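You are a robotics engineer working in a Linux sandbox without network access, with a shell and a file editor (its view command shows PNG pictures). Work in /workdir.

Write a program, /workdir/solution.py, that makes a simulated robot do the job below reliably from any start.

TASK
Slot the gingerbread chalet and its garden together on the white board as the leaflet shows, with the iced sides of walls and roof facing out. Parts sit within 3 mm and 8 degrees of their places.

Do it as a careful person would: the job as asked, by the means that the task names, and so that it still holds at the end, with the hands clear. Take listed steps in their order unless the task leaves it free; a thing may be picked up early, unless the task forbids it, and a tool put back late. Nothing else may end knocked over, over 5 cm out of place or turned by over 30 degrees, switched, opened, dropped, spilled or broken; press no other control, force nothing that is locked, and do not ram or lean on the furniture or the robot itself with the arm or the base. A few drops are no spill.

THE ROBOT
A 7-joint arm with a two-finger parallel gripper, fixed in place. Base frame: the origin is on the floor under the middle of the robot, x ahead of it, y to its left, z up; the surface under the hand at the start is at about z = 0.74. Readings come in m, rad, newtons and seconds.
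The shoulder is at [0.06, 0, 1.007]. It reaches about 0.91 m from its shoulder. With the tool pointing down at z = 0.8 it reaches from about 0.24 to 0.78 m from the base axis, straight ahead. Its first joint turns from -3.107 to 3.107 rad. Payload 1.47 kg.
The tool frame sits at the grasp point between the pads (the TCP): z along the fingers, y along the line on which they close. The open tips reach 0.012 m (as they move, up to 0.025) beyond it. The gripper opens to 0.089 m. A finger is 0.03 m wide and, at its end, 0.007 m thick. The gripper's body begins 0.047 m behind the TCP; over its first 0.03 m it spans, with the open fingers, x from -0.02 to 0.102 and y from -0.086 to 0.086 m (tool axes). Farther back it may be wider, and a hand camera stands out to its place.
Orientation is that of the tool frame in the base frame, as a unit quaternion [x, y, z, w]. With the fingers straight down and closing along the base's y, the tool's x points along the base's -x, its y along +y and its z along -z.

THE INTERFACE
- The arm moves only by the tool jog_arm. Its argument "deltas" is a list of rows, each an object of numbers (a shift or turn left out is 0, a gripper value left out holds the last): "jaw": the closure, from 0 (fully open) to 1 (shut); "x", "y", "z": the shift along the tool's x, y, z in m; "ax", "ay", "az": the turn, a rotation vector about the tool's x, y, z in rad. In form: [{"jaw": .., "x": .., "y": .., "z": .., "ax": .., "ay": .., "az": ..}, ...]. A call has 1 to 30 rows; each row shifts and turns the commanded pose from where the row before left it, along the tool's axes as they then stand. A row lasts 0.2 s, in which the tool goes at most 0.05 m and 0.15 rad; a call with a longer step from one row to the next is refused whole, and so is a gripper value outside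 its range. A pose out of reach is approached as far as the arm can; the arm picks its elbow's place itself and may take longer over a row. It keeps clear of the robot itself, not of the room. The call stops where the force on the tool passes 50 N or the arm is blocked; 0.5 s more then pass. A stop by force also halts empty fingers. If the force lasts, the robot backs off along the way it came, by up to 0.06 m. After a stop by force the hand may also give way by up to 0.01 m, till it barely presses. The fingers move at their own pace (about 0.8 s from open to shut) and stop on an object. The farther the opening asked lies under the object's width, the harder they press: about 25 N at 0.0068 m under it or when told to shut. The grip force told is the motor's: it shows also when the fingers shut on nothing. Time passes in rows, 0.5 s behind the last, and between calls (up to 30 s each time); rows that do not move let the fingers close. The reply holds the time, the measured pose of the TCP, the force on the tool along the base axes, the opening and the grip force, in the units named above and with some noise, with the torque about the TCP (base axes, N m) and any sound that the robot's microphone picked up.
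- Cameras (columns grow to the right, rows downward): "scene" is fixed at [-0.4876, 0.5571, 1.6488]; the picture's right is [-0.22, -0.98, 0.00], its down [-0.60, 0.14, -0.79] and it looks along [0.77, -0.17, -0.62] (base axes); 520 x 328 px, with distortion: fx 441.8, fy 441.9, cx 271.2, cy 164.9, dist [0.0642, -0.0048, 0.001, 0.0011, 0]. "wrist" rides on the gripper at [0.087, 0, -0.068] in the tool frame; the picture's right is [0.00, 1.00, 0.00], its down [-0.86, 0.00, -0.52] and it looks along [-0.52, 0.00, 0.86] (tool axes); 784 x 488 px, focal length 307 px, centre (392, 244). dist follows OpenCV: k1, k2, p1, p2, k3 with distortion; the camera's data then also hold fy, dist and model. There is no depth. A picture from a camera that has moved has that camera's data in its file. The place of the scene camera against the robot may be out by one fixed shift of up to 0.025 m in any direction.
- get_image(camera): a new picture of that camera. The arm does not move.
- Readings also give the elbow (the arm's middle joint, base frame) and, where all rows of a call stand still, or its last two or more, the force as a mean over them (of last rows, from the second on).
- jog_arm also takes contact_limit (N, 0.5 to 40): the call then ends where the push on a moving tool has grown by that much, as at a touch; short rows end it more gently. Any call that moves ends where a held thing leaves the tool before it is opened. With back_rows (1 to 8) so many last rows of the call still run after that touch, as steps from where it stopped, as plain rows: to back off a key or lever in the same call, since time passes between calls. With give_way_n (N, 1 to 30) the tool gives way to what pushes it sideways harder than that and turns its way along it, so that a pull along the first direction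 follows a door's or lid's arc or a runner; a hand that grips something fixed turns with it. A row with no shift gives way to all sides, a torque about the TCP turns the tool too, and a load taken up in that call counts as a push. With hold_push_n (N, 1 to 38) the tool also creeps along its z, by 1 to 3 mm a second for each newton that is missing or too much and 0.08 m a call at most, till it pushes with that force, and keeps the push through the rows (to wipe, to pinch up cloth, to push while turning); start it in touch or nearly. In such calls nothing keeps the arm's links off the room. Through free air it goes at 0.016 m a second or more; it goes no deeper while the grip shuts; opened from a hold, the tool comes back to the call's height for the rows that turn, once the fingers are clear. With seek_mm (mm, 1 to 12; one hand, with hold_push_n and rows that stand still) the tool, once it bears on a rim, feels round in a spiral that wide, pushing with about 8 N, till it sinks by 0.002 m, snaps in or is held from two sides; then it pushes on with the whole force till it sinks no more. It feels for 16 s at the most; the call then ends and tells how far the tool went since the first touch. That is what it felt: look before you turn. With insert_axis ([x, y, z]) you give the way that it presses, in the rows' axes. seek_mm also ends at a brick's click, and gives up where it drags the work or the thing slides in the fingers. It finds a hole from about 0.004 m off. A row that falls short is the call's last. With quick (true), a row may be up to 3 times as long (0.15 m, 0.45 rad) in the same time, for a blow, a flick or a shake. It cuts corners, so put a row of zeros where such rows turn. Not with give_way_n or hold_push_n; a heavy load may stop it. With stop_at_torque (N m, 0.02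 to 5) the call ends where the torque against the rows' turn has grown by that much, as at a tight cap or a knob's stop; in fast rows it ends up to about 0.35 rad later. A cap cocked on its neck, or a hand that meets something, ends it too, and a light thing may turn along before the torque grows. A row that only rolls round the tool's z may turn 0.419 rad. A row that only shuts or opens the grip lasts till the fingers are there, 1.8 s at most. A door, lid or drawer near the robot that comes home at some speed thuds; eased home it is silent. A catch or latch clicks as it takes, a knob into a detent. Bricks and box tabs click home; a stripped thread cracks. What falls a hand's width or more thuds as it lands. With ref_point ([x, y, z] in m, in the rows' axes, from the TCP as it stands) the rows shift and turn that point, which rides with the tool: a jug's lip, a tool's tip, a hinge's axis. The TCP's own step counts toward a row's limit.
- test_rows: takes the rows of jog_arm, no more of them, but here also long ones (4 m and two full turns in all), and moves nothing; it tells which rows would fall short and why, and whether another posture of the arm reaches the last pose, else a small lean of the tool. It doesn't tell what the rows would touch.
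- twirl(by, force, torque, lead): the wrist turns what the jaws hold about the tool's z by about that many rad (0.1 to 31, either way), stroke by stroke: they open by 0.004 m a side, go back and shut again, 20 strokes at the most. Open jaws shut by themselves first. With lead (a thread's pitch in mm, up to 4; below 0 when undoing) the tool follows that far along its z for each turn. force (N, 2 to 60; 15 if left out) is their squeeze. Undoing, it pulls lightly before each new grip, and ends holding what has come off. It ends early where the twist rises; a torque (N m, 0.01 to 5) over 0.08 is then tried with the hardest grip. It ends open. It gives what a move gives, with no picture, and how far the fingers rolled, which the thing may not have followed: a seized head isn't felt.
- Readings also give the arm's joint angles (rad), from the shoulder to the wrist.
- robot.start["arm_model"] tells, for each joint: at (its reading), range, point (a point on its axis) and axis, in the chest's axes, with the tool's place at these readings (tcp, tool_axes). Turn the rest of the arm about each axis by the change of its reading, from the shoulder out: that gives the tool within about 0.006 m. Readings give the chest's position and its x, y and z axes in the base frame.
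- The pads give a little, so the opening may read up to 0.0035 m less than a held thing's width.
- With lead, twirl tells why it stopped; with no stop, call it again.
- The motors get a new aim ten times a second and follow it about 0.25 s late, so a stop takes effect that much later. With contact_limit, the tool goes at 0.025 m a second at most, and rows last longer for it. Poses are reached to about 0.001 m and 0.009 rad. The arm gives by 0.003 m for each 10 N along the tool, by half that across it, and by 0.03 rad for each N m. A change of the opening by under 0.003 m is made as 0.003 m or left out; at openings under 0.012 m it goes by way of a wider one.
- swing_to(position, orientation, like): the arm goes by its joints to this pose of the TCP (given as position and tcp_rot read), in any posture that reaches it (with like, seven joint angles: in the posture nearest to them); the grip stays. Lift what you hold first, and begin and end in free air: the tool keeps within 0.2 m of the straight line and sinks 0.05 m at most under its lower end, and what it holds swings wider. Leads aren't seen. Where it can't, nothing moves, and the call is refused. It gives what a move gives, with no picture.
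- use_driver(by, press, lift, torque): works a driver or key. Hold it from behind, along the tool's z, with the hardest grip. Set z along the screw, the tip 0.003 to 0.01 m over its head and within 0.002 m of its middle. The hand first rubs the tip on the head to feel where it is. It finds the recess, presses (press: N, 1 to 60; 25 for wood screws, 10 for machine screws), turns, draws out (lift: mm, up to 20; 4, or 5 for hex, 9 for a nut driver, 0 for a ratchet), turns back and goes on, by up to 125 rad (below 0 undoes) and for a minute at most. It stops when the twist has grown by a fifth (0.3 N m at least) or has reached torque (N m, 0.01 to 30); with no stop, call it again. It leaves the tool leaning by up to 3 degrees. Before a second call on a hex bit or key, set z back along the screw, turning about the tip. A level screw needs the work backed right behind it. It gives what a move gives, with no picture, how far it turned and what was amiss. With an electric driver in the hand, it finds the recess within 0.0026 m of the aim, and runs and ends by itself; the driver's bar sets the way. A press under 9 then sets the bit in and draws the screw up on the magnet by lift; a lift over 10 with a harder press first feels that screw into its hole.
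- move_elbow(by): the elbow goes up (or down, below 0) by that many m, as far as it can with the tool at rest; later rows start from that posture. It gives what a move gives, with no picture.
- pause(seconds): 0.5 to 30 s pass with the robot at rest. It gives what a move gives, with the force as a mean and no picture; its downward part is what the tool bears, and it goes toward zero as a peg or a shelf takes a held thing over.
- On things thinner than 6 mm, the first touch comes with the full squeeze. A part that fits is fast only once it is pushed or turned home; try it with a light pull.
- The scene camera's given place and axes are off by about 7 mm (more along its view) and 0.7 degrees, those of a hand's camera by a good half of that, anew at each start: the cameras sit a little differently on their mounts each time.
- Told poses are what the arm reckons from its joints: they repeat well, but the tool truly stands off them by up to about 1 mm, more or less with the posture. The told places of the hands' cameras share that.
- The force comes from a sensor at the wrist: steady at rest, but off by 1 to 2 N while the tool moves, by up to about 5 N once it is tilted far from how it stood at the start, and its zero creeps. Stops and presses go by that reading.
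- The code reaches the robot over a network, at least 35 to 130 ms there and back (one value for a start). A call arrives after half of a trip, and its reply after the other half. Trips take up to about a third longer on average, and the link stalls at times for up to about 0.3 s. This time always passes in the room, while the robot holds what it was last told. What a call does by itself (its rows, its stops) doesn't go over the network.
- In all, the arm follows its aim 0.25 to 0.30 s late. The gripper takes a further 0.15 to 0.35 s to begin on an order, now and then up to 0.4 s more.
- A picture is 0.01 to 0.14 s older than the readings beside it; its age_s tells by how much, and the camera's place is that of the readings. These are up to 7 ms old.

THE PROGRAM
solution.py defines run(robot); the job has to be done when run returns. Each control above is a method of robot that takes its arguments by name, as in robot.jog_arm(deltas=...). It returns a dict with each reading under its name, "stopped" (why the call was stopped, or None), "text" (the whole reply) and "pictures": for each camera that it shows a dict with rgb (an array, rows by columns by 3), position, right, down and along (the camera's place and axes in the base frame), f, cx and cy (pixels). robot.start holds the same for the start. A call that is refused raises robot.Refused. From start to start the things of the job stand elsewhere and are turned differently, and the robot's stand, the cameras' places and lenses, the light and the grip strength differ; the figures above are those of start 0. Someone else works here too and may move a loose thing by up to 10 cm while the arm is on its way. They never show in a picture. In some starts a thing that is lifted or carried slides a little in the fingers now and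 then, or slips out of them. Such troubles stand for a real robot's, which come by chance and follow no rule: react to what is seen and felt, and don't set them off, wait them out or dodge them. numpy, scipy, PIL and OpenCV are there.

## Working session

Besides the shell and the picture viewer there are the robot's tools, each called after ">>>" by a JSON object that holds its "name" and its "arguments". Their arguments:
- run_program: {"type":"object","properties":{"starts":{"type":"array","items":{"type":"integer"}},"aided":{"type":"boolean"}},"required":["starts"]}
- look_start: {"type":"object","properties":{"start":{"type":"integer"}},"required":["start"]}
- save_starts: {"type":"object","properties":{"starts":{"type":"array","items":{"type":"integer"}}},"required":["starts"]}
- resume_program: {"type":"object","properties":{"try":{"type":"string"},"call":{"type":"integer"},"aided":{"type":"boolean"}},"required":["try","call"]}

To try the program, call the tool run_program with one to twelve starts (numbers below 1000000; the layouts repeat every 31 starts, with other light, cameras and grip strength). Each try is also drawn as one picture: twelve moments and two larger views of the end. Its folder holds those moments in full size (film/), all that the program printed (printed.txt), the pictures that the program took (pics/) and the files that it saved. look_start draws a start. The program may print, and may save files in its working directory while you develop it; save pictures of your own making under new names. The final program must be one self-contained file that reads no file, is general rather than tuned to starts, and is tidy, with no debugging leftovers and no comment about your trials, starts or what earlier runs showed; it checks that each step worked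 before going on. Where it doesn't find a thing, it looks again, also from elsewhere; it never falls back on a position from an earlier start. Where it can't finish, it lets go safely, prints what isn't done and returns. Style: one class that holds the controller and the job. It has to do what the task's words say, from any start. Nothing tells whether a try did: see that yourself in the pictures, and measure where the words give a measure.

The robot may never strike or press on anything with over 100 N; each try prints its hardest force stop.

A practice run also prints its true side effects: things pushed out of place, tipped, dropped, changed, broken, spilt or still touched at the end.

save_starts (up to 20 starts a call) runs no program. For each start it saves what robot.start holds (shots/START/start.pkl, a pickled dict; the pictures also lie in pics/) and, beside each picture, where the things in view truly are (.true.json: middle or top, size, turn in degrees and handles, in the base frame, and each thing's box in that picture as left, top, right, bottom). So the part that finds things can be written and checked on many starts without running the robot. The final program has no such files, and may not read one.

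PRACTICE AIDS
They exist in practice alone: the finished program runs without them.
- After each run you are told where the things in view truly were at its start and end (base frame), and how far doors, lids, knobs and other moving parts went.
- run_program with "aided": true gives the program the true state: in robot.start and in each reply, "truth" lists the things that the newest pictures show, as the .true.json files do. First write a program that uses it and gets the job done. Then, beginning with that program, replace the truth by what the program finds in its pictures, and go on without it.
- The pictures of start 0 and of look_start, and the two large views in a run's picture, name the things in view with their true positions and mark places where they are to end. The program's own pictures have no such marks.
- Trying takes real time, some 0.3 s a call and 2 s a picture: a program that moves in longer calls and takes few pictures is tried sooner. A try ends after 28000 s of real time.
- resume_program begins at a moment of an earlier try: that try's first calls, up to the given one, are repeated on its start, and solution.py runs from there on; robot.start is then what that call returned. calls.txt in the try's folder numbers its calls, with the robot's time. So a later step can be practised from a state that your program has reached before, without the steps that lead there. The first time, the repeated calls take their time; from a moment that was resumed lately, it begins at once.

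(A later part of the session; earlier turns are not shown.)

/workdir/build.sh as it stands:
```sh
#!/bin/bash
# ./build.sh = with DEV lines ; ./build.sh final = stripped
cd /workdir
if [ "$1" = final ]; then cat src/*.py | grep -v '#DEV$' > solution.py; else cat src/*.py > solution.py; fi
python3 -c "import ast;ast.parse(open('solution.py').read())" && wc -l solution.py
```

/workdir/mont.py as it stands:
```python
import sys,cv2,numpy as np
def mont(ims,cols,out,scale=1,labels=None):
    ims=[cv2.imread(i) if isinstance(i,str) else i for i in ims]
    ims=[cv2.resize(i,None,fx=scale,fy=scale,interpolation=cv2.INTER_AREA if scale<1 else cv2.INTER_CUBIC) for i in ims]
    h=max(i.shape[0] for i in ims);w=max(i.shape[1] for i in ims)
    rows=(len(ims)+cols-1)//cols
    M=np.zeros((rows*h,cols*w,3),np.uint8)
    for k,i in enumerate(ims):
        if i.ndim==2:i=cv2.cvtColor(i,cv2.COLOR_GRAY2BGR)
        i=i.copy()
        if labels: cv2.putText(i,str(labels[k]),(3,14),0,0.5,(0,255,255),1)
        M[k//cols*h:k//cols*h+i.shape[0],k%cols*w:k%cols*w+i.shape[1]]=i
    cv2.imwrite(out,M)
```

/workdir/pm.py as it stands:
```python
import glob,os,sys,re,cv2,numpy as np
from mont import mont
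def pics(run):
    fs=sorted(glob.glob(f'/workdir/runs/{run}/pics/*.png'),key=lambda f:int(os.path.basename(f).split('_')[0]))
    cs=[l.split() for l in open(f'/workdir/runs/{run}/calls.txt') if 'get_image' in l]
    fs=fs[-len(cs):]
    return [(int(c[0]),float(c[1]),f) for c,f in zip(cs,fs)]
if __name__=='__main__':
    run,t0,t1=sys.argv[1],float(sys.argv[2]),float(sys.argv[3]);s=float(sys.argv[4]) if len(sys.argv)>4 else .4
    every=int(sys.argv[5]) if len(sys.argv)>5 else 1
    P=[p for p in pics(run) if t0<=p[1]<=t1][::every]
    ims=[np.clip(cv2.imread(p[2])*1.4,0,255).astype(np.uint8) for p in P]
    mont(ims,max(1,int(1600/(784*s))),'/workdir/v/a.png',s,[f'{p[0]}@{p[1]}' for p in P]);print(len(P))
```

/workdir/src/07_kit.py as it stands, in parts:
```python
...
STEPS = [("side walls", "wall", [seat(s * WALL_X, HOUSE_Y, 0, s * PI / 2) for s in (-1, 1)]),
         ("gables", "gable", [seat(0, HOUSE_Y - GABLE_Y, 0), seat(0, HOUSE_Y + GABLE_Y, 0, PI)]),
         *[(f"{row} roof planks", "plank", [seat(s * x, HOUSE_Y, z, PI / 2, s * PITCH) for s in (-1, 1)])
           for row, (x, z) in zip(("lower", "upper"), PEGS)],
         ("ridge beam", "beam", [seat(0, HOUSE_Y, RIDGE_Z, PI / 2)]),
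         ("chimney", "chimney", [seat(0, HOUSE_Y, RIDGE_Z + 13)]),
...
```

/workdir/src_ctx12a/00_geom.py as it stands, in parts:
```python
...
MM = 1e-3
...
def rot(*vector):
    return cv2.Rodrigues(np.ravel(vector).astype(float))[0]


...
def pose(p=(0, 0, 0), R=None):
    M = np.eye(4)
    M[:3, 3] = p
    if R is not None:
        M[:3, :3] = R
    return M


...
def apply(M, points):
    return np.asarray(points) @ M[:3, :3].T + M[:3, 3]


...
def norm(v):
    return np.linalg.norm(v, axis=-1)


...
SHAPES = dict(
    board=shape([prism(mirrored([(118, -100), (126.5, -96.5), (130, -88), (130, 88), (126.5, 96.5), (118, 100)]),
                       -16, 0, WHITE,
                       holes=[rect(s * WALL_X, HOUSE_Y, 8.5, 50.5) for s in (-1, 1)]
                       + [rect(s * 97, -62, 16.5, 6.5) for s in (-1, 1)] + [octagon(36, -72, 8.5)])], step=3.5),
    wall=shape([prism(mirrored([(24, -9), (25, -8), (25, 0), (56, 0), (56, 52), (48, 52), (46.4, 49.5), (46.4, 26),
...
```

```bash
cd /workdir && (python3 t8.py $(seq 0 15) > o1.txt 2>&1 & python3 t8.py $(seq 16 30) > o2.txt 2>&1; wait); cat o1.txt o2.txt | grep -c . ; grep -h -e FAIL -e Error o1.txt o2.txt; grep -h DRAG o1.txt o2.txt | cut -c1-150
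```

```text
31
2: ...../p20..pl 4.6/p20 DRAG:be 120/l30 .ch 0.0 ....to 0.8/p10  [7s]
21: ........DRAG:be 60/l15 .ch 0.0 ....to 5.1/p10  [10s]
30: .......DRAG:pl 60/l30 pl 4.0/p10 /p20.ch 0.3 ./p20../p10.to 3.3/p10  [9s]
```

```bash
cd /workdir && rm -rf src_ctx13a && cp -r src src_ctx13a && ./build.sh final && awk 'length>120{print FILENAME": "FNR}' solution.py; grep -n -e DEV -e 'self.log' -e pickle -e 'open(' -e truth -e versus solution.py; python3 - <<'EOF'
import ast,re,collections
s=open('/workdir/solution.py').read();t=ast.parse(s)
names=[n.name for n in ast.walk(t) if isinstance(n,(ast.FunctionDef,ast.ClassDef))]+[x.id for n in t.body if isinstance(n,ast.Assign) for x in ast.walk(n.targets[0]) if isinstance(x,ast.Name)]
c=collections.Counter(re.findall(r'\w+',s));print([n for n in names if c[n]<2])
EOF
md5sum solution.py
```

```text
2199 solution.py
[]
98c408b11a520676cae61c450431eab2  solution.py
```

>>> {"name": "run_program", "arguments": {"starts": [322,323,324,325,326,327,328,329,330,331,332,333]}}

```text
start 322: the program ran to its end; ended at 1329 s after 1024 calls; force stops 0; side effects: none; picture: runs/043_start322/film.png
truly, at the start (base frame, m): gingerbread board middle [0.376, 0.241, 0.748], turned 135.0 degrees; gingerbread side wall middle [0.183, 0.402, 0.783], turned -54.0 degrees; gingerbread gable middle [0.255, 0.455, 0.798], turned -54.0 degrees; gingerbread side wall middle [0.219, 0.429, 0.783], turned -54.0 degrees; gingerbread gable middle [0.291, 0.482, 0.798], turned -54.0 degrees; gingerbread roof plank middle [0.468, 0.032, 0.744], turned 51.0 degrees; gingerbread roof plank middle [0.523, 0.085, 0.744], turned 45.0 degrees; gingerbread roof plank middle [0.561, 0.116, 0.744], turned 47.0 degrees; gingerbread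 roof plank middle [0.611, 0.15, 0.744], turned 54.0 degrees; sugar ridge beam middle [0.698, 0.245, 0.746], turned 127.0 degrees; red-dotted fir half middle [0.338, 0.549, 0.789], turned -46.0 degrees; white-dotted fir half middle [0.386, 0.499, 0.784], turned -46.0 degrees; red-dotted fir half middle [0.435, 0.448, 0.789], turned -46.0 degrees; white-dotted fir half middle [0.483, 0.398, 0.784], turned -46.0 degrees; gingerbread chimney middle [0.366, 0.646, 0.759], turned -95.0 degrees; marzipan toadstool middle [0.605, 0.108, 0.759], turned -5.0 degrees
truly, at the end (base frame, m): gingerbread board middle [0.376, 0.241, 0.748], turned 135.0 degrees; gingerbread side wall middle [0.326, 0.256, 0.777], turned -135.0 degrees; gingerbread gable middle [0.388, 0.253, 0.802], turned 135.0 degrees; gingerbread gable middle [0.329, 0.194, 0.802], turned -45.0 degrees; gingerbread roof plank middle [0.319, 0.262, 0.819], turned 135.0 degrees; gingerbread roof plank middle [0.398, 0.184, 0.819], turned 135.0 degrees; gingerbread roof plank middle [0.339, 0.242, 0.834], turned -45.0 degrees; gingerbread roof plank middle [0.378, 0.204, 0.834], turned 135.0 degrees; sugar ridge beam middle [0.359, 0.224, 0.845], turned 135.0 degrees; red-dotted fir half middle [0.489, 0.216, 0.783], turned -45.0 degrees; white-dotted fir half middle [0.489, 0.215, 0.788], turned 45.0 degrees; red-dotted fir half middle [0.352, 0.353, 0.783], turned -45.0 degrees; white-dotted fir half middle [0.352, 0.353, 0.788], turned -135.0 degrees; gingerbread chimney middle [0.359, 0.225, 0.862], turned -45.0 degrees; marzipan toadstool middle [0.402, 0.317, 0.766], turned -82.0 degrees; fir holder middle [0.438, 0.445, 0.751], turned -46.0 degrees
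done

start 323: the program ran to its end; ended at 1722 s after 1238 calls; force stops 0; side effects: none; picture: runs/043_start323/film.png
truly, at the start (base frame, m): gingerbread board middle [0.337, 0.373, 0.748], turned -43.0 degrees; gingerbread side wall middle [0.085, 0.479, 0.783], turned -53.0 degrees; gingerbread gable middle [0.156, 0.533, 0.798], turned -53.0 degrees; gingerbread side wall middle [0.121, 0.506, 0.783], turned -53.0 degrees; gingerbread gable middle [0.192, 0.561, 0.798], turned -53.0 degrees; gingerbread roof plank middle [0.324, 0.157, 0.744], turned 48.0 degrees; gingerbread roof plank middle [0.437, 0.138, 0.744], turned 47.0 degrees; gingerbread roof plank middle [0.471, 0.197, 0.744], turned 40.0 degrees; gingerbread roof plank middle [0.547, 0.214, 0.744], turned 42.0 degrees; sugar ridge beam middle [0.588, 0.312, 0.746], turned 24.0 degrees; red-dotted fir half middle [0.275, 0.659, 0.789], turned -39.0 degrees; white-dotted fir half middle [0.329, 0.614, 0.784], turned -39.0 degrees; red-dotted fir half middle [0.383, 0.57, 0.789], turned -39.0 degrees; white-dotted fir half middle [0.437, 0.526, 0.784], turned -39.0 degrees; gingerbread chimney middle [0.245, 0.237, 0.759], turned 120.0 degrees; marzipan toadstool middle [0.598, 0.246, 0.759], turned -17.0 degrees
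truly, at the end (base frame, m): gingerbread board middle [0.337, 0.373, 0.748], turned -43.0 degrees; gingerbread side wall middle [0.321, 0.423, 0.777], turned -133.0 degrees; gingerbread gable middle [0.325, 0.361, 0.802], turned -43.0 degrees; gingerbread side wall middle [0.388, 0.36, 0.777], turned 47.0 degrees; gingerbread gable middle [0.383, 0.422, 0.802], turned 137.0 degrees; gingerbread roof plank middle [0.313, 0.429, 0.819], turned 137.0 degrees; gingerbread roof plank middle [0.374, 0.373, 0.834], turned -43.0 degrees; gingerbread roof plank middle [0.334, 0.41, 0.834], turned -43.0 degrees; gingerbread roof plank middle [0.395, 0.354, 0.819], turned -43.0 degrees; sugar ridge beam middle [0.355, 0.392, 0.845], turned -43.0 degrees; red-dotted fir half middle [0.365, 0.261, 0.783], turned -43.0 degrees; white-dotted fir half middle [0.224, 0.395, 0.788], turned -134.0 degrees; red-dotted fir half middle [0.224, 0.395, 0.783], turned -43.0 degrees; white-dotted fir half middle [0.365, 0.261, 0.788], turned 47.0 degrees; gingerbread chimney middle [0.355, 0.392, 0.862], turned 47.0 degrees; marzipan toadstool middle [0.314, 0.296, 0.766], turned 43.0 degrees
the plank slipped out of the fingers
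the plank slipped out of the fingers
the beam slipped out of the fingers
the white_fir slipped out of the fingers
done

start 324: the program ran to its end; ended at 1822 s after 1504 calls; force stops 0; side effects: none; picture: runs/043_start324/film.png
truly, at the start (base frame, m): gingerbread board middle [0.443, 0.076, 0.748], turned -89.0 degrees; gingerbread side wall middle [0.386, 0.325, 0.783], turned -86.0 degrees; gingerbread gable middle [0.475, 0.331, 0.798], turned -86.0 degrees; gingerbread side wall middle [0.431, 0.328, 0.783], turned -86.0 degrees; gingerbread gable middle [0.52, 0.334, 0.798], turned -86.0 degrees; gingerbread roof plank middle [0.304, -0.139, 0.744], turned 2.0 degrees; gingerbread roof plank middle [0.426, -0.139, 0.744], turned 3.0 degrees; gingerbread roof plank middle [0.577, -0.273, 0.744], turned -25.0 degrees; gingerbread roof plank middle [0.492, -0.15, 0.744], turned -1.0 degrees; sugar ridge beam middle [0.667, -0.123, 0.746], turned 1.0 degrees; red-dotted fir half middle [0.609, 0.324, 0.789], turned -82.0 degrees; white-dotted fir half middle [0.619, 0.255, 0.784], turned -82.0 degrees; red-dotted fir half middle [0.628, 0.186, 0.789], turned -82.0 degrees; white-dotted fir half middle [0.638, 0.116, 0.784], turned -82.0 degrees; gingerbread chimney middle [0.261, 0.022, 0.759], turned -140.0 degrees; marzipan toadstool middle [0.293, -0.042, 0.759], turned 90.0 degrees
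truly, at the end (base frame, m): gingerbread board middle [0.443, 0.076, 0.748], turned -89.0 degrees; gingerbread side wall middle [0.467, 0.123, 0.777], turned -179.0 degrees; gingerbread gable middle [0.426, 0.076, 0.802], turned -89.0 degrees; gingerbread side wall middle [0.469, 0.031, 0.777], turned 1.0 degrees; gingerbread gable middle [0.51, 0.078, 0.802], turned 91.0 degrees; gingerbread roof plank middle [0.469, 0.05, 0.834], turned 91.0 degrees; gingerbread roof plank middle [0.468, 0.133, 0.819], turned 91.0 degrees; gingerbread roof plank middle [0.47, 0.021, 0.819], turned -89.0 degrees; gingerbread roof plank middle [0.468, 0.104, 0.834], turned 91.0 degrees; sugar ridge beam middle [0.469, 0.077, 0.845], turned -89.0 degrees; red-dotted fir half middle [0.378, 0.172, 0.783], turned 91.0 degrees; white-dotted fir half middle [0.378, 0.171, 0.788], turned -179.0 degrees; red-dotted fir half middle [0.383, -0.023, 0.783], turned 91.0 degrees; white-dotted fir half middle [0.383, -0.022, 0.788], turned -179.0 degrees; gingerbread chimney middle [0.469, 0.076, 0.862], turned -178.0 degrees; marzipan toadstool middle [0.371, 0.038, 0.766], turned -58.0 degrees
the plank is not where it was
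done

start 325: the program ran to its end; ended at 1405 s after 1119 calls; force stops 0; side effects: none; picture: runs/043_start325/film.png
truly, at the start (base frame, m): gingerbread board middle [0.298, 0.339, 0.748], turned -146.0 degrees; gingerbread side wall middle [0.054, 0.459, 0.783], turned -45.0 degrees; gingerbread gable middle [0.117, 0.523, 0.798], turned -45.0 degrees; gingerbread side wall middle [0.085, 0.491, 0.783], turned -45.0 degrees; gingerbread gable middle [0.149, 0.555, 0.798], turned -45.0 degrees; gingerbread roof plank middle [0.397, 0.078, 0.744], turned 45.0 degrees; gingerbread roof plank middle [0.458, 0.139, 0.744], turned 43.0 degrees; gingerbread roof plank middle [0.501, 0.183, 0.744], turned 38.0 degrees; gingerbread roof plank middle [0.535, 0.279, 0.744], turned 37.0 degrees; sugar ridge beam middle [0.611, 0.351, 0.746], turned -3.0 degrees; red-dotted fir half middle [0.252, 0.675, 0.789], turned -44.0 degrees; white-dotted fir half middle [0.302, 0.626, 0.784], turned -44.0 degrees; red-dotted fir half middle [0.352, 0.577, 0.789], turned -44.0 degrees; white-dotted fir half middle [0.402, 0.528, 0.784], turned -44.0 degrees; gingerbread chimney middle [0.654, 0.257, 0.759], turned -134.0 degrees; marzipan toadstool middle [0.419, 0.142, 0.759], turned 66.0 degrees
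truly, at the end (base frame, m): gingerbread board middle [0.298, 0.339, 0.748], turned -146.0 degrees; gingerbread side wall middle [0.35, 0.344, 0.777], turned 124.0 degrees; gingerbread gable middle [0.288, 0.354, 0.802], turned -146.0 degrees; gingerbread side wall middle [0.274, 0.293, 0.777], turned -56.0 degrees; gingerbread gable middle [0.335, 0.284, 0.802], turned 34.0 degrees; gingerbread roof plank middle [0.334, 0.333, 0.834], turned -146.0 degrees; gingerbread roof plank middle [0.289, 0.304, 0.834], turned -146.0 degrees; gingerbread roof plank middle [0.358, 0.35, 0.819], turned -146.0 degrees; gingerbread roof plank middle [0.266, 0.288, 0.819], turned -146.0 degrees; sugar ridge beam middle [0.312, 0.319, 0.845], turned -146.0 degrees; red-dotted fir half middle [0.183, 0.336, 0.783], turned -146.0 degrees; white-dotted fir half middle [0.343, 0.444, 0.788], turned -56.0 degrees; red-dotted fir half middle [0.343, 0.444, 0.783], turned -146.0 degrees; white-dotted fir half middle [0.183, 0.336, 0.788], turned -56.0 degrees; gingerbread chimney middle [0.312, 0.32, 0.862], turned 34.0 degrees; marzipan toadstool middle [0.228, 0.378, 0.766], turned 73.0 degrees
done

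start 326: the program ran to its end; ended at 1520 s after 1313 calls; force stops 0; side effects: none; picture: runs/043_start326/film.png
truly, at the start (base frame, m): gingerbread board middle [0.415, 0.302, 0.748], turned -143.0 degrees; gingerbread side wall middle [0.227, 0.416, 0.783], turned -28.0 degrees; gingerbread gable middle [0.27, 0.496, 0.798], turned -28.0 degrees; gingerbread side wall middle [0.248, 0.456, 0.783], turned -28.0 degrees; gingerbread gable middle [0.291, 0.535, 0.798], turned -28.0 degrees; gingerbread roof plank middle [0.582, -0.029, 0.744], turned -123.0 degrees; gingerbread roof plank middle [0.549, 0.115, 0.744], turned 41.0 degrees; gingerbread roof plank middle [0.748, 0.296, 0.744], turned 67.0 degrees; gingerbread roof plank middle [0.625, 0.222, 0.744], turned 51.0 degrees; sugar ridge beam middle [0.706, 0.242, 0.746], turned 47.0 degrees; red-dotted fir half middle [0.383, 0.622, 0.789], turned -41.0 degrees; white-dotted fir half middle [0.436, 0.577, 0.784], turned -41.0 degrees; red-dotted fir half middle [0.489, 0.531, 0.789], turned -41.0 degrees; white-dotted fir half middle [0.542, 0.485, 0.784], turned -41.0 degrees; gingerbread chimney middle [0.749, 0.292, 0.767], turned 24.0 degrees; marzipan toadstool middle [0.583, 0.195, 0.759], turned 43.0 degrees
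truly, at the end (base frame, m): gingerbread board middle [0.415, 0.302, 0.748], turned -143.0 degrees; gingerbread side wall middle [0.466, 0.309, 0.777], turned 127.0 degrees; gingerbread gable middle [0.455, 0.248, 0.802], turned 37.0 degrees; gingerbread side wall middle [0.392, 0.254, 0.777], turned -53.0 degrees; gingerbread gable middle [0.404, 0.315, 0.802], turned -143.0 degrees; gingerbread roof plank middle [0.451, 0.298, 0.834], turned 37.0 degrees; gingerbread roof plank middle [0.474, 0.314, 0.819], turned -143.0 degrees; gingerbread roof plank middle [0.408, 0.266, 0.834], turned 37.0 degrees; gingerbread roof plank middle [0.385, 0.248, 0.819], turned -143.0 degrees; sugar ridge beam middle [0.429, 0.281, 0.845], turned -143.0 degrees; red-dotted fir half middle [0.3, 0.293, 0.783], turned -143.0 degrees; white-dotted fir half middle [0.3, 0.293, 0.788], turned -53.0 degrees; red-dotted fir half middle [0.455, 0.41, 0.783], turned -143.0 degrees; white-dotted fir half middle [0.456, 0.41, 0.788], turned -53.0 degrees; gingerbread chimney middle [0.429, 0.281, 0.862], turned -143.0 degrees; marzipan toadstool middle [0.342, 0.338, 0.766], turned 170.0 degrees
the plank does not go in
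done

start 327: the program ran to its end; ended at 1580 s after 1170 calls; force stops 0; side effects: none; picture: runs/043_start327/film.png
truly, at the start (base frame, m): gingerbread board middle [0.329, 0.428, 0.748], turned -45.0 degrees; gingerbread side wall middle [0.085, 0.507, 0.783], turned -46.0 degrees; gingerbread gable middle [0.15, 0.569, 0.798], turned -46.0 degrees; gingerbread side wall middle [0.117, 0.538, 0.783], turned -46.0 degrees; gingerbread gable middle [0.183, 0.6, 0.798], turned -46.0 degrees; gingerbread roof plank middle [0.338, 0.217, 0.744], turned -128.0 degrees; gingerbread roof plank middle [0.447, 0.193, 0.744], turned 42.0 degrees; gingerbread roof plank middle [0.503, 0.245, 0.744], turned 43.0 degrees; gingerbread roof plank middle [0.527, 0.301, 0.744], turned 47.0 degrees; sugar ridge beam middle [0.677, 0.331, 0.746], turned -152.0 degrees; red-dotted fir half middle [0.359, 0.681, 0.789], turned -51.0 degrees; white-dotted fir half middle [0.403, 0.627, 0.784], turned -51.0 degrees; red-dotted fir half middle [0.447, 0.572, 0.789], turned -51.0 degrees; white-dotted fir half middle [0.491, 0.518, 0.784], turned -51.0 degrees; gingerbread chimney middle [0.308, 0.612, 0.759], turned 75.0 degrees; marzipan toadstool middle [0.533, 0.204, 0.767], turned -169.0 degrees
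truly, at the end (base frame, m): gingerbread board middle [0.329, 0.428, 0.748], turned -45.0 degrees; gingerbread side wall middle [0.315, 0.478, 0.777], turned -135.0 degrees; gingerbread gable middle [0.318, 0.416, 0.802], turned -45.0 degrees; gingerbread side wall middle [0.38, 0.413, 0.777], turned 45.0 degrees; gingerbread gable middle [0.377, 0.475, 0.802], turned 135.0 degrees; gingerbread roof plank middle [0.328, 0.465, 0.834], turned -45.0 degrees; gingerbread roof plank middle [0.387, 0.406, 0.819], turned -45.0 degrees; gingerbread roof plank middle [0.367, 0.427, 0.834], turned -45.0 degrees; gingerbread roof plank middle [0.308, 0.485, 0.819], turned 135.0 degrees; sugar ridge beam middle [0.348, 0.446, 0.845], turned 135.0 degrees; red-dotted fir half middle [0.354, 0.315, 0.783], turned -45.0 degrees; white-dotted fir half middle [0.353, 0.315, 0.788], turned -135.0 degrees; red-dotted fir half middle [0.216, 0.453, 0.783], turned -45.0 degrees; white-dotted fir half middle [0.216, 0.453, 0.788], turned -135.0 degrees; gingerbread chimney middle [0.348, 0.446, 0.862], turned -45.0 degrees; marzipan toadstool middle [0.303, 0.351, 0.766], turned -68.0 degrees
the chimney does not come free
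done

start 328: the program ran to its end; ended at 1204 s after 1047 calls; force stops 0; side effects: none; picture: runs/043_start328/film.png
truly, at the start (base frame, m): gingerbread board middle [0.325, 0.299, 0.748], turned -52.0 degrees; gingerbread side wall middle [0.098, 0.424, 0.783], turned -44.0 degrees; gingerbread gable middle [0.161, 0.489, 0.798], turned -44.0 degrees; gingerbread side wall middle [0.129, 0.457, 0.783], turned -44.0 degrees; gingerbread gable middle [0.192, 0.521, 0.798], turned -44.0 degrees; gingerbread roof plank middle [0.45, 0.052, 0.744], turned 43.0 degrees; gingerbread roof plank middle [0.481, 0.098, 0.744], turned 43.0 degrees; gingerbread roof plank middle [0.523, 0.156, 0.744], turned 50.0 degrees; gingerbread roof plank middle [0.683, 0.3, 0.744], turned 39.0 degrees; sugar ridge beam middle [0.588, 0.22, 0.746], turned 10.0 degrees; red-dotted fir half middle [0.284, 0.64, 0.789], turned -47.0 degrees; white-dotted fir half middle [0.332, 0.589, 0.784], turned -47.0 degrees; red-dotted fir half middle [0.379, 0.538, 0.789], turned -47.0 degrees; white-dotted fir half middle [0.427, 0.487, 0.784], turned -47.0 degrees; gingerbread chimney middle [0.591, 0.393, 0.759], turned -171.0 degrees; marzipan toadstool middle [0.258, 0.204, 0.759], turned -178.0 degrees
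truly, at the end (base frame, m): gingerbread board middle [0.325, 0.299, 0.748], turned -52.0 degrees; gingerbread side wall middle [0.316, 0.351, 0.777], turned -142.0 degrees; gingerbread gable middle [0.311, 0.289, 0.802], turned -52.0 degrees; gingerbread side wall middle [0.373, 0.278, 0.777], turned 38.0 degrees; gingerbread gable middle [0.378, 0.341, 0.802], turned 128.0 degrees; gingerbread roof plank middle [0.328, 0.337, 0.834], turned -52.0 degrees; gingerbread roof plank middle [0.31, 0.359, 0.819], turned 128.0 degrees; gingerbread roof plank middle [0.379, 0.271, 0.819], turned 128.0 degrees; gingerbread roof plank middle [0.361, 0.294, 0.834], turned -52.0 degrees; sugar ridge beam middle [0.345, 0.316, 0.845], turned -52.0 degrees; red-dotted fir half middle [0.335, 0.184, 0.783], turned -52.0 degrees; white-dotted fir half middle [0.216, 0.338, 0.788], turned -142.0 degrees; red-dotted fir half middle [0.217, 0.337, 0.783], turned -52.0 degrees; white-dotted fir half middle [0.335, 0.184, 0.788], turned 38.0 degrees; gingerbread chimney middle [0.345, 0.316, 0.862], turned 38.0 degrees; marzipan toadstool middle [0.29, 0.226, 0.766], turned -143.0 degrees
done

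start 329: the program ran to its end; ended at 1212 s after 1023 calls; force stops 0; side effects: none; picture: runs/043_start329/film.png
truly, at the start (base frame, m): gingerbread board middle [0.23, 0.402, 0.748], turned -42.0 degrees; gingerbread side wall middle [0.012, 0.505, 0.783], turned -43.0 degrees; gingerbread gable middle [0.073, 0.57, 0.798], turned -43.0 degrees; gingerbread side wall middle [0.042, 0.538, 0.783], turned -43.0 degrees; gingerbread gable middle [0.104, 0.603, 0.798], turned -43.0 degrees; gingerbread roof plank middle [0.388, 0.097, 0.744], turned 44.0 degrees; gingerbread roof plank middle [0.401, 0.207, 0.744], turned 46.0 degrees; gingerbread roof plank middle [0.418, 0.271, 0.744], turned 46.0 degrees; gingerbread roof plank middle [0.536, 0.323, 0.744], turned 104.0 degrees; sugar ridge beam middle [0.619, 0.406, 0.746], turned 47.0 degrees; red-dotted fir half middle [0.184, 0.677, 0.789], turned -46.0 degrees; white-dotted fir half middle [0.233, 0.627, 0.784], turned -46.0 degrees; red-dotted fir half middle [0.281, 0.577, 0.789], turned -46.0 degrees; white-dotted fir half middle [0.33, 0.527, 0.784], turned -46.0 degrees; gingerbread chimney middle [0.425, 0.573, 0.759], turned -53.0 degrees; marzipan toadstool middle [0.341, 0.192, 0.759], turned 50.0 degrees
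truly, at the end (base frame, m): gingerbread board middle [0.23, 0.402, 0.748], turned -42.0 degrees; gingerbread side wall middle [0.212, 0.451, 0.777], turned -132.0 degrees; gingerbread gable middle [0.218, 0.389, 0.802], turned -42.0 degrees; gingerbread side wall middle [0.281, 0.39, 0.777], turned 48.0 degrees; gingerbread gable middle [0.274, 0.452, 0.802], turned 138.0 degrees; gingerbread roof plank middle [0.266, 0.403, 0.834], turned -42.0 degrees; gingerbread roof plank middle [0.287, 0.383, 0.819], turned 138.0 degrees; gingerbread roof plank middle [0.204, 0.457, 0.819], turned 138.0 degrees; gingerbread roof plank middle [0.226, 0.439, 0.834], turned 138.0 degrees; sugar ridge beam middle [0.246, 0.42, 0.845], turned -42.0 degrees; red-dotted fir half middle [0.261, 0.29, 0.783], turned -42.0 degrees; white-dotted fir half middle [0.116, 0.42, 0.788], turned -132.0 degrees; red-dotted fir half middle [0.116, 0.42, 0.783], turned -42.0 degrees; white-dotted fir half middle [0.261, 0.29, 0.788], turned -132.0 degrees; gingerbread chimney middle [0.246, 0.42, 0.862], turned -42.0 degrees; marzipan toadstool middle [0.208, 0.324, 0.766], turned -178.0 degrees
done

start 330: the program ran to its end; ended at 1287 s after 1050 calls; force stops 0; side effects: none; picture: runs/043_start330/film.png
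truly, at the start (base frame, m): gingerbread board middle [0.334, 0.342, 0.748], turned -43.0 degrees; gingerbread side wall middle [0.088, 0.465, 0.783], turned -56.0 degrees; gingerbread gable middle [0.162, 0.515, 0.798], turned -56.0 degrees; gingerbread side wall middle [0.125, 0.49, 0.783], turned -56.0 degrees; gingerbread gable middle [0.199, 0.541, 0.798], turned -56.0 degrees; gingerbread roof plank middle [0.306, 0.17, 0.744], turned -131.0 degrees; gingerbread roof plank middle [0.443, 0.079, 0.744], turned 24.0 degrees; gingerbread roof plank middle [0.495, 0.185, 0.744], turned 46.0 degrees; gingerbread roof plank middle [0.598, 0.325, 0.744], turned -154.0 degrees; sugar ridge beam middle [0.625, 0.165, 0.746], turned 36.0 degrees; red-dotted fir half middle [0.267, 0.638, 0.789], turned -44.0 degrees; white-dotted fir half middle [0.317, 0.589, 0.784], turned -44.0 degrees; red-dotted fir half middle [0.367, 0.54, 0.789], turned -44.0 degrees; white-dotted fir half middle [0.417, 0.491, 0.784], turned -44.0 degrees; gingerbread chimney middle [0.262, 0.19, 0.767], turned -164.0 degrees; marzipan toadstool middle [0.659, 0.238, 0.759], turned -110.0 degrees
truly, at the end (base frame, m): gingerbread board middle [0.334, 0.342, 0.748], turned -43.0 degrees; gingerbread side wall middle [0.318, 0.391, 0.777], turned -133.0 degrees; gingerbread gable middle [0.323, 0.329, 0.802], turned -43.0 degrees; gingerbread side wall middle [0.385, 0.328, 0.777], turned 47.0 degrees; gingerbread gable middle [0.38, 0.39, 0.802], turned 137.0 degrees; gingerbread roof plank middle [0.371, 0.342, 0.834], turned -43.0 degrees; gingerbread roof plank middle [0.311, 0.397, 0.819], turned -43.0 degrees; gingerbread roof plank middle [0.392, 0.322, 0.819], turned 137.0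 degrees; gingerbread roof plank middle [0.332, 0.378, 0.834], turned -43.0 degrees; sugar ridge beam middle [0.352, 0.36, 0.845], turned -43.0 degrees; red-dotted fir half middle [0.362, 0.23, 0.783], turned -43.0 degrees; white-dotted fir half middle [0.221, 0.363, 0.788], turned -134.0 degrees; red-dotted fir half middle [0.221, 0.363, 0.783], turned -43.0 degrees; white-dotted fir half middle [0.363, 0.23, 0.788], turned 46.0 degrees; gingerbread chimney middle [0.352, 0.36, 0.862], turned 137.0 degrees; marzipan toadstool middle [0.311, 0.265, 0.766], turned -32.0 degrees
done

start 331: the program ran to its end; ended at 2676 s after 1850 calls; force stops 0; side effects: none; picture: runs/043_start331/film.png
truly, at the start (base frame, m): gingerbread board middle [0.386, -0.082, 0.748], turned -99.0 degrees; gingerbread side wall middle [0.329, 0.186, 0.783], turned -89.0 degrees; gingerbread gable middle [0.419, 0.187, 0.798], turned -89.0 degrees; gingerbread side wall middle [0.374, 0.187, 0.783], turned -89.0 degrees; gingerbread gable middle [0.464, 0.188, 0.798], turned -89.0 degrees; gingerbread roof plank middle [0.296, -0.309, 0.744], turned -1.0 degrees; gingerbread roof plank middle [0.353, -0.338, 0.744], turned -173.0 degrees; gingerbread roof plank middle [0.434, -0.335, 0.744], turned -3.0 degrees; gingerbread roof plank middle [0.534, -0.311, 0.744], turned 7.0 degrees; sugar ridge beam middle [0.714, -0.362, 0.746], turned 166.0 degrees; red-dotted fir half middle [0.555, 0.172, 0.789], turned -83.0 degrees; white-dotted fir half middle [0.564, 0.103, 0.784], turned -83.0 degrees; red-dotted fir half middle [0.573, 0.033, 0.789], turned -83.0 degrees; white-dotted fir half middle [0.581, -0.036, 0.784], turned -83.0 degrees; gingerbread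 chimney middle [0.626, -0.258, 0.759], turned 148.0 degrees; marzipan toadstool middle [0.654, 0.056, 0.759], turned 10.0 degrees
truly, at the end (base frame, m): gingerbread board middle [0.386, -0.08, 0.748], turned -99.0 degrees; gingerbread side wall middle [0.404, -0.13, 0.777], turned -9.0 degrees; gingerbread gable middle [0.369, -0.078, 0.802], turned -99.0 degrees; gingerbread side wall middle [0.418, -0.039, 0.777], turned 171.0 degrees; gingerbread gable middle [0.452, -0.091, 0.802], turned 81.0 degrees; gingerbread roof plank middle [0.407, -0.111, 0.834], turned 81.0 degrees; gingerbread roof plank middle [0.415, -0.058, 0.834], turned -99.0 degrees; gingerbread roof plank middle [0.403, -0.139, 0.819], turned -99.0 degrees; gingerbread roof plank middle [0.419, -0.029, 0.819], turned 81.0 degrees; sugar ridge beam middle [0.412, -0.084, 0.845], turned 81.0 degrees; red-dotted fir half middle [0.34, 0.025, 0.783], turned 81.0 degrees; white-dotted fir half middle [0.34, 0.025, 0.788], turned 171.0 degrees; red-dotted fir half middle [0.31, -0.166, 0.783], turned 81.0 degrees; white-dotted fir half middle [0.31, -0.166, 0.788], turned -9.0 degrees; gingerbread chimney middle [0.412, -0.084, 0.862], turned -9.0 degrees; marzipan toadstool middle [0.31, -0.105, 0.766], turned -56.0 degrees
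the plank slipped out of the fingers
the plank slipped out of the fingers
done

start 332: the program ran to its end; ended at 1313 s after 1002 calls; force stops 0; side effects: none; picture: runs/043_start332/film.png
truly, at the start (base frame, m): gingerbread board middle [0.423, 0.063, 0.748], turned -89.0 degrees; gingerbread side wall middle [0.384, 0.328, 0.783], turned -97.0 degrees; gingerbread gable middle [0.473, 0.317, 0.798], turned -97.0 degrees; gingerbread side wall middle [0.429, 0.323, 0.783], turned -97.0 degrees; gingerbread gable middle [0.518, 0.312, 0.798], turned -97.0 degrees; gingerbread roof plank middle [0.307, -0.205, 0.744], turned -7.0 degrees; gingerbread roof plank middle [0.367, -0.165, 0.744], turned 3.0 degrees; gingerbread roof plank middle [0.545, -0.159, 0.744], turned 3.0 degrees; gingerbread roof plank middle [0.465, -0.183, 0.744], turned 1.0 degrees; sugar ridge beam middle [0.632, -0.243, 0.746], turned 33.0 degrees; red-dotted fir half middle [0.638, 0.33, 0.789], turned -91.0 degrees; white-dotted fir half middle [0.636, 0.26, 0.784], turned -91.0 degrees; red-dotted fir half middle [0.635, 0.19, 0.789], turned -91.0 degrees; white-dotted fir half middle [0.633, 0.12, 0.784], turned -91.0 degrees; gingerbread chimney middle [0.411, -0.162, 0.75], turned 102.0 degrees; marzipan toadstool middle [0.652, -0.143, 0.759], turned 16.0 degrees
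truly, at the end (base frame, m): gingerbread board middle [0.423, 0.063, 0.748], turned -89.0 degrees; gingerbread side wall middle [0.447, 0.11, 0.777], turned -178.0 degrees; gingerbread gable middle [0.406, 0.063, 0.802], turned -89.0 degrees; gingerbread side wall middle [0.449, 0.018, 0.777], turned 2.0 degrees; gingerbread gable middle [0.49, 0.065, 0.802], turned 91.0 degrees; gingerbread roof plank middle [0.449, 0.009, 0.819], turned -89.0 degrees; gingerbread roof plank middle [0.448, 0.037, 0.834], turned -89.0 degrees; gingerbread roof plank middle [0.446, 0.12, 0.819], turned 91.0 degrees; gingerbread roof plank middle [0.447, 0.091, 0.834], turned -89.0 degrees; sugar ridge beam middle [0.448, 0.064, 0.845], turned 91.0 degrees; red-dotted fir half middle [0.362, -0.035, 0.783], turned -89.0 degrees; white-dotted fir half middle [0.358, 0.158, 0.788], turned -179.0 degrees; red-dotted fir half middle [0.358, 0.159, 0.783], turned -89.0 degrees; white-dotted fir half middle [0.362, -0.035, 0.788], turned -179.0 degrees; gingerbread chimney middle [0.448, 0.064, 0.862], turned 1.0 degrees; marzipan toadstool middle [0.351, 0.026, 0.766], turned 78.0 degrees
the arm was stopped on its way
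done

start 333: the program ran to its end; ended at 1266 s after 1049 calls; force stops 0; side effects: none; picture: runs/043_start333/film.png
truly, at the start (base frame, m): gingerbread board middle [0.461, 0.373, 0.748], turned -46.0 degrees; gingerbread side wall middle [0.216, 0.475, 0.783], turned -49.0 degrees; gingerbread gable middle [0.284, 0.534, 0.798], turned -49.0 degrees; gingerbread side wall middle [0.25, 0.504, 0.783], turned -49.0 degrees; gingerbread gable middle [0.318, 0.564, 0.798], turned -49.0 degrees; gingerbread roof plank middle [0.598, -0.003, 0.744], turned -143.0 degrees; gingerbread roof plank middle [0.542, 0.15, 0.744], turned 40.0 degrees; gingerbread roof plank middle [0.622, 0.171, 0.744], turned 31.0 degrees; gingerbread roof plank middle [0.683, 0.255, 0.744], turned 40.0 degrees; sugar ridge beam middle [0.77, 0.306, 0.746], turned 79.0 degrees; red-dotted fir half middle [0.419, 0.638, 0.789], turned -45.0 degrees; white-dotted fir half middle [0.468, 0.588, 0.784], turned -45.0 degrees; red-dotted fir half middle [0.518, 0.539, 0.789], turned -45.0 degrees; white-dotted fir half middle [0.567, 0.489, 0.784], turned -45.0 degrees; gingerbread chimney middle [0.443, 0.689, 0.759], turned 62.0 degrees; marzipan toadstool middle [0.382, 0.607, 0.759], turned 85.0 degrees
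truly, at the end (base frame, m): gingerbread board middle [0.461, 0.373, 0.748], turned -46.0 degrees; gingerbread side wall middle [0.511, 0.358, 0.777], turned 44.0 degrees; gingerbread gable middle [0.509, 0.42, 0.802], turned 134.0 degrees; gingerbread side wall middle [0.447, 0.424, 0.777], turned -136.0 degrees; gingerbread gable middle [0.448, 0.362, 0.802], turned -46.0 degrees; gingerbread roof plank middle [0.498, 0.372, 0.834], turned 134.0 degrees; gingerbread roof plank middle [0.46, 0.411, 0.834], turned 134.0 degrees; gingerbread roof plank middle [0.517, 0.351, 0.819], turned 134.0 degrees; gingerbread roof plank middle [0.44, 0.431, 0.819], turned 134.0 degrees; sugar ridge beam middle [0.479, 0.391, 0.845], turned 134.0 degrees; red-dotted fir half middle [0.483, 0.26, 0.783], turned -46.0 degrees; white-dotted fir half middle [0.483, 0.259, 0.788], turned -136.0 degrees; red-dotted fir half middle [0.349, 0.399, 0.783], turned -46.0 degrees; white-dotted fir half middle [0.349, 0.399, 0.788], turned -136.0 degrees; gingerbread chimney middle [0.48, 0.391, 0.862], turned -46.0 degrees; marzipan toadstool middle [0.434, 0.297, 0.766], turned 128.0 degrees
done
```

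```bash
cd /workdir && cat > t69.py <<'EOF'
exec(open('/workdir/dev.py').read())
E={322:"376 241 135|w326 256 777 -135|g388 253 802 135|g329 194 802 -45|p319 262 819 135|p398 184 819 135|p339 242 834 -45|p378 204 834 135|b359 224 845 135|r489 216 783 -45|h489 215 788 45|r352 353 783 -45|h352 353 788 -135|c359 225 862 -45|t402 317 766 0",
323:"337 373 -43|w321 423 777 -133|g325 361 802 -43|w388 360 777 47|g383 422 802 137|p313 429 819 137|p374 373 834 -43|p334 410 834 -43|p395 354 819 -43|b355 392 845 -43|r365 261 783 -43|h224 395 788 -134|r224 395 783 -43|h365 261 788 47|c355 392 862 47|t314 296 766 0",
324:"443 76 -89|w467 123 777 -179|g426 76 802 -89|w469 31 777 1|g510 78 802 91|p469 50 834 91|p468 133 819 91|p470 21 819 -89|p468 104 834 91|b469 77 845 -89|r378 172 783 91|h378 171 788 -179|r383 -23 783 91|h383 -22 788 -179|c469 76 862 -178|t371 38 766 0",
325:"298 339 -146|w350 344 777 124|g288 354 802 -146|w274 293 777 -56|g335 284 802 34|p334 333 834 -146|p289 304 834 -146|p358 350 819 -146|p266 288 819 -146|b312 319 845 -146|r183 336 783 -146|h343 444 788 -56|r343 444 783 -146|h183 336 788 -56|c312 320 862 34|t228 378 766 0",
326:"415 302 -143|w466 309 777 127|g455 248 802 37|w392 254 777 -53|g404 315 802 -143|p451 298 834 37|p474 314 819 -143|p408 266 834 37|p385 248 819 -143|b429 281 845 -143|r300 293 783 -143|h300 293 788 -53|r455 410 783 -143|h456 410 788 -53|c429 281 862 -143|t342 338 766 0",
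327:"329 428 -45|w315 478 777 -135|g318 416 802 -45|w380 413 777 45|g377 475 802 135|p328 465 834 -45|p387 406 819 -45|p367 427 834 -45|p308 485 819 135|b348 446 845 135|r354 315 783 -45|h353 315 788 -135|r216 453 783 -45|h216 453 788 -135|c348 446 862 -45|t303 351 766 0",
328:"325 299 -52|w316 351 777 -142|g311 289 802 -52|w373 278 777 38|g378 341 802 128|p328 337 834 -52|p310 359 819 128|p379 271 819 128|p361 294 834 -52|b345 316 845 -52|r335 184 783 -52|h216 338 788 -142|r217 337 783 -52|h335 184 788 38|c345 316 862 38|t290 226 766 0",
329:"230 402 -42|w212 451 777 -132|g218 389 802 -42|w281 390 777 48|g274 452 802 138|p266 403 834 -42|p287 383 819 138|p204 457 819 138|p226 439 834 138|b246 420 845 -42|r261 290 783 -42|h116 420 788 -132|r116 420 783 -42|h261 290 788 -132|c246 420 862 -42|t208 324 766 0",
330:"334 342 -43|w318 391 777 -133|g323 329 802 -43|w385 328 777 47|g380 390 802 137|p371 342 834 -43|p311 397 819 -43|p392 322 819 137|p332 378 834 -43|b352 360 845 -43|r362 230 783 -43|h221 363 788 -134|r221 363 783 -43|h363 230 788 46|c352 360 862 137|t311 265 766 0",
331:"386 -80 -99|w404 -130 777 -9|g369 -78 802 -99|w418 -39 777 171|g452 -91 802 81|p407 -111 834 81|p415 -58 834 -99|p403 -139 819 -99|p419 -29 819 81|b412 -84 845 81|r340 25 783 81|h340 25 788 171|r310 -166 783 81|h310 -166 788 -9|c412 -84 862 -9|t310 -105 766 0",
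332:"423 63 -89|w447 110 777 -178|g406 63 802 -89|w449 18 777 2|g490 65 802 91|p449 9 819 -89|p448 37 834 -89|p446 120 819 91|p447 91 834 -89|b448 64 845 91|r362 -35 783 -89|h358 158 788 -179|r358 159 783 -89|h362 -35 788 -179|c448 64 862 1|t351 26 766 0",
333:"461 373 -46|w511 358 777 44|g509 420 802 134|w447 424 777 -136|g448 362 802 -46|p498 372 834 134|p460 411 834 134|p517 351 819 134|p440 431 819 134|b479 391 845 134|r483 260 783 -46|h483 259 788 -136|r349 399 783 -46|h349 399 788 -136|c480 391 862 -46|t434 297 766 0"}
K=dict(w='wall',g='gable',p='plank',b='beam',r='red_fir',h='white_fir',c='chimney',t='toadstool');SY=dict(w=360,g=360,p=180,b=180,r=180,h=180,c=90,t=1)
def check(E):
  for n,s in E.items():
    s=s.split('|');x,y,a=map(float,s[0].split());B=pose([x*MM,y*MM,.756],rot(0,0,np.radians(a)));out=[]
    for e in s[1:]:
        k=K[e[0]];*c,yaw=map(float,e[1:].split())
        d,M=min(((norm(apply(B@m,SHAPES[k].middle)*1000-c),B@m) for _,kk,ms in STEPS if kk==k for m in ms),key=lambda z:z[0])
        t=(yaw-np.degrees(np.arctan2(M[1,0],M[0,0]))+SY[e[0]]/2)%SY[e[0]]-SY[e[0]]/2;out.append((round(d,1),round(abs(t)),k))
    print(n,len(out),'parts; worst mm',max(out)[::2],'worst deg',max(o[1] for o in out))
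if __name__=='__main__': check(E)
EOF
python3 t69.py; for r in 326 327 332; do grep -v -e 'jog_arm$' -e 'get_image$' -e 'pause$' -e 'swing_to$' runs/043_start$r/calls.txt | head; done
```

```text
322 14 parts; worst mm (np.float64(1.9), 'chimney') worst deg 90
323 15 parts; worst mm (np.float64(1.3), 'beam') worst deg 90
324 15 parts; worst mm (np.float64(2.0), 'plank') worst deg 90
325 15 parts; worst mm (np.float64(1.8), 'chimney') worst deg 90
326 15 parts; worst mm (np.float64(1.6), 'plank') worst deg 90
327 15 parts; worst mm (np.float64(1.8), 'plank') worst deg 90
328 15 parts; worst mm (np.float64(1.7), 'plank') worst deg 90
329 15 parts; worst mm (np.float64(2.0), 'plank') worst deg 90
330 15 parts; worst mm (np.float64(1.2), 'plank') worst deg 90
331 15 parts; worst mm (np.float64(1.4), 'beam') worst deg 90
332 15 parts; worst mm (np.float64(2.0), 'plank') worst deg 90
333 15 parts; worst mm (np.float64(1.6), 'plank') worst deg 90
```

View /workdir/runs/043_start322/film.png

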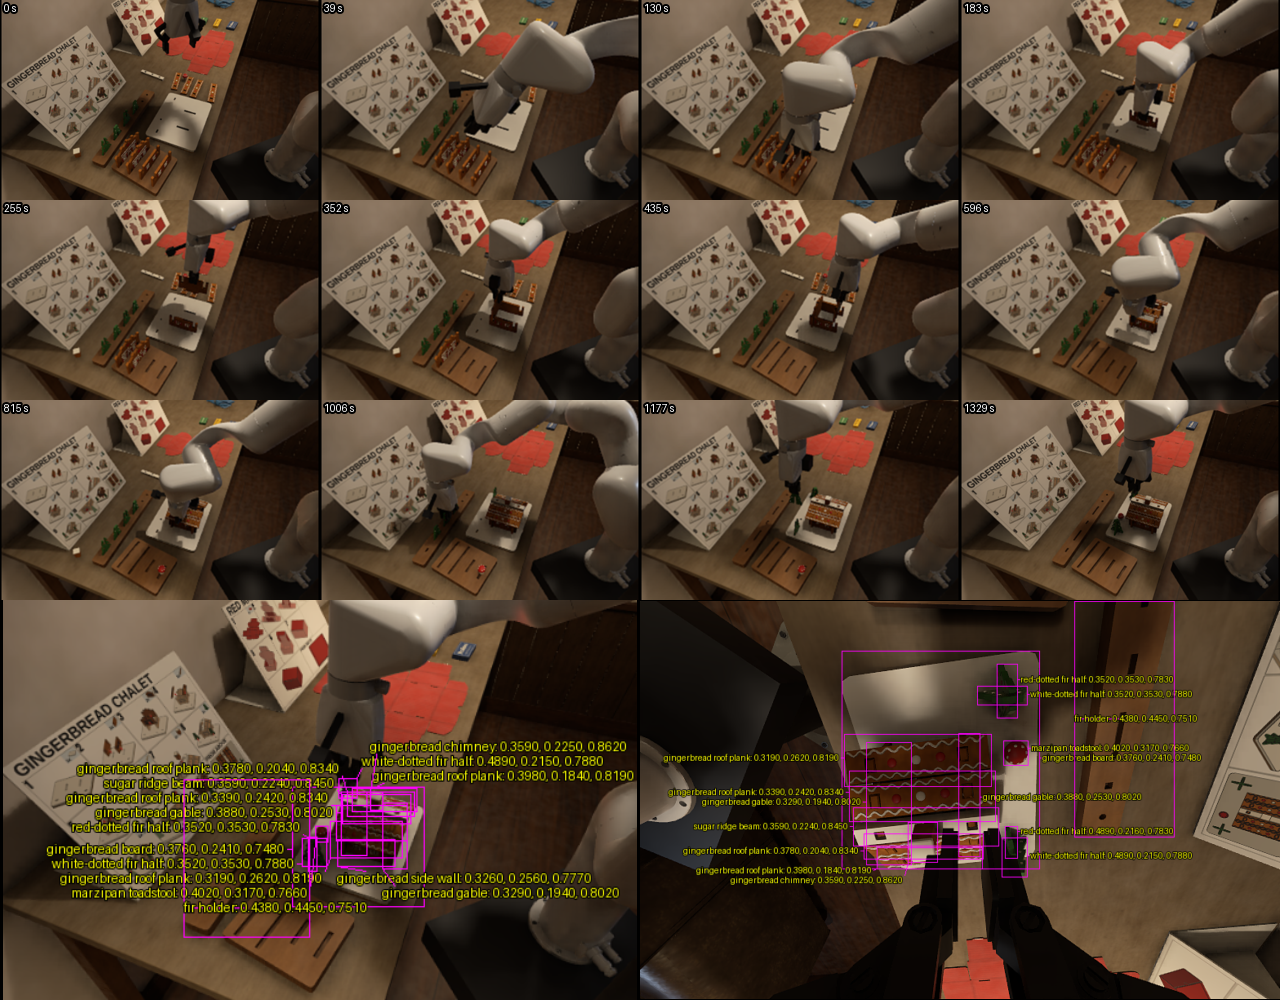

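```bash
cd /workdir && sed -n 18,32p dev.py | cut -c1-220; sed -i "s/    print(n,len(out).*/    print(n,len(out),'parts; worst mm',float(max(out)[0]),{k:max(o[1] for o in out if o[2]==k) for k in K.values()})/" t69.py && python3 t69.py; python3 pm.py 043_start322 175 460 0.4
```

```text
def true_things(truth):
    out=[]
    for t in truth:
        k=KIND.get(t['name'])
        if k is None: continue
        R=rot(0,0,np.radians(t['yaw']+(90 if k in('plank','beam') else 0)))
        th=T(k,pose(np.array(t['centre'])-R@SHAPES[k].middle,R));th.tilt=t['tilt'];th.centre=np.array(t['centre']);out.append(th)
    return out
def old(n,x=None):
    P=pickle.load(open('/workdir/runs/'+n+'.pkl','rb'))
    return P
def survey(n):
    d=pickle.load(open(glob.glob(f'/workdir/runs/*_start{n}/survey.pkl')[-1],'rb'))
    th=true_things(d['truth']);B=th[0]
    told=[ChaletBuilder.told_camera(P) for P in d['pics']]
322 14 parts; worst mm 1.9 {'wall': 0, 'gable': 0, 'plank': 90, 'beam': 90, 'red_fir': 0, 'white_fir': 0, 'chimney': 0, 'toadstool': 0}
323 15 parts; worst mm 1.3 {'wall': 0, 'gable': 0, 'plank': 90, 'beam': 90, 'red_fir': 0, 'white_fir': 1, 'chimney': 0, 'toadstool': 0}
324 15 parts; worst mm 2.0 {'wall': 0, 'gable': 0, 'plank': 90, 'beam': 90, 'red_fir': 0, 'white_fir': 0, 'chimney': 1, 'toadstool': 0}
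325 15 parts; worst mm 1.8 {'wall': 0, 'gable': 0, 'plank': 90, 'beam': 90, 'red_fir': 0, 'white_fir': 0, 'chimney': 0, 'toadstool': 0}
326 15 parts; worst mm 1.6 {'wall': 0, 'gable': 0, 'plank': 90, 'beam': 90, 'red_fir': 0, 'white_fir': 0, 'chimney': 0, 'toadstool': 0}
327 15 parts; worst mm 1.8 {'wall': 0, 'gable': 0, 'plank': 90, 'beam': 90, 'red_fir': 0, 'white_fir': 0, 'chimney': 0, 'toadstool': 0}
328 15 parts; worst mm 1.7 {'wall': 0, 'gable': 0, 'plank': 90, 'beam': 90, 'red_fir': 0, 'white_fir': 0, 'chimney': 0, 'toadstool': 0}
329 15 parts; worst mm 2.0 {'wall': 0, 'gable': 0, 'plank': 90, 'beam': 90, 'red_fir': 0, 'white_fir': 0, 'chimney': 0, 'toadstool': 0}
330 15 parts; worst mm 1.2 {'wall': 0, 'gable': 0, 'plank': 90, 'beam': 90, 'red_fir': 0, 'white_fir': 1, 'chimney': 0, 'toadstool': 0}
331 15 parts; worst mm 1.4 {'wall': 0, 'gable': 0, 'plank': 90, 'beam': 90, 'red_fir': 0, 'white_fir': 0, 'chimney': 0, 'toadstool': 0}
332 15 parts; worst mm 2.0 {'wall': 1, 'gable': 0, 'plank': 90, 'beam': 90, 'red_fir': 0, 'white_fir': 0, 'chimney': 0, 'toadstool': 0}
333 15 parts; worst mm 1.6 {'wall': 0, 'gable': 0, 'plank': 90, 'beam': 90, 'red_fir': 0, 'white_fir': 0, 'chimney': 0, 'toadstool': 0}
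20
```

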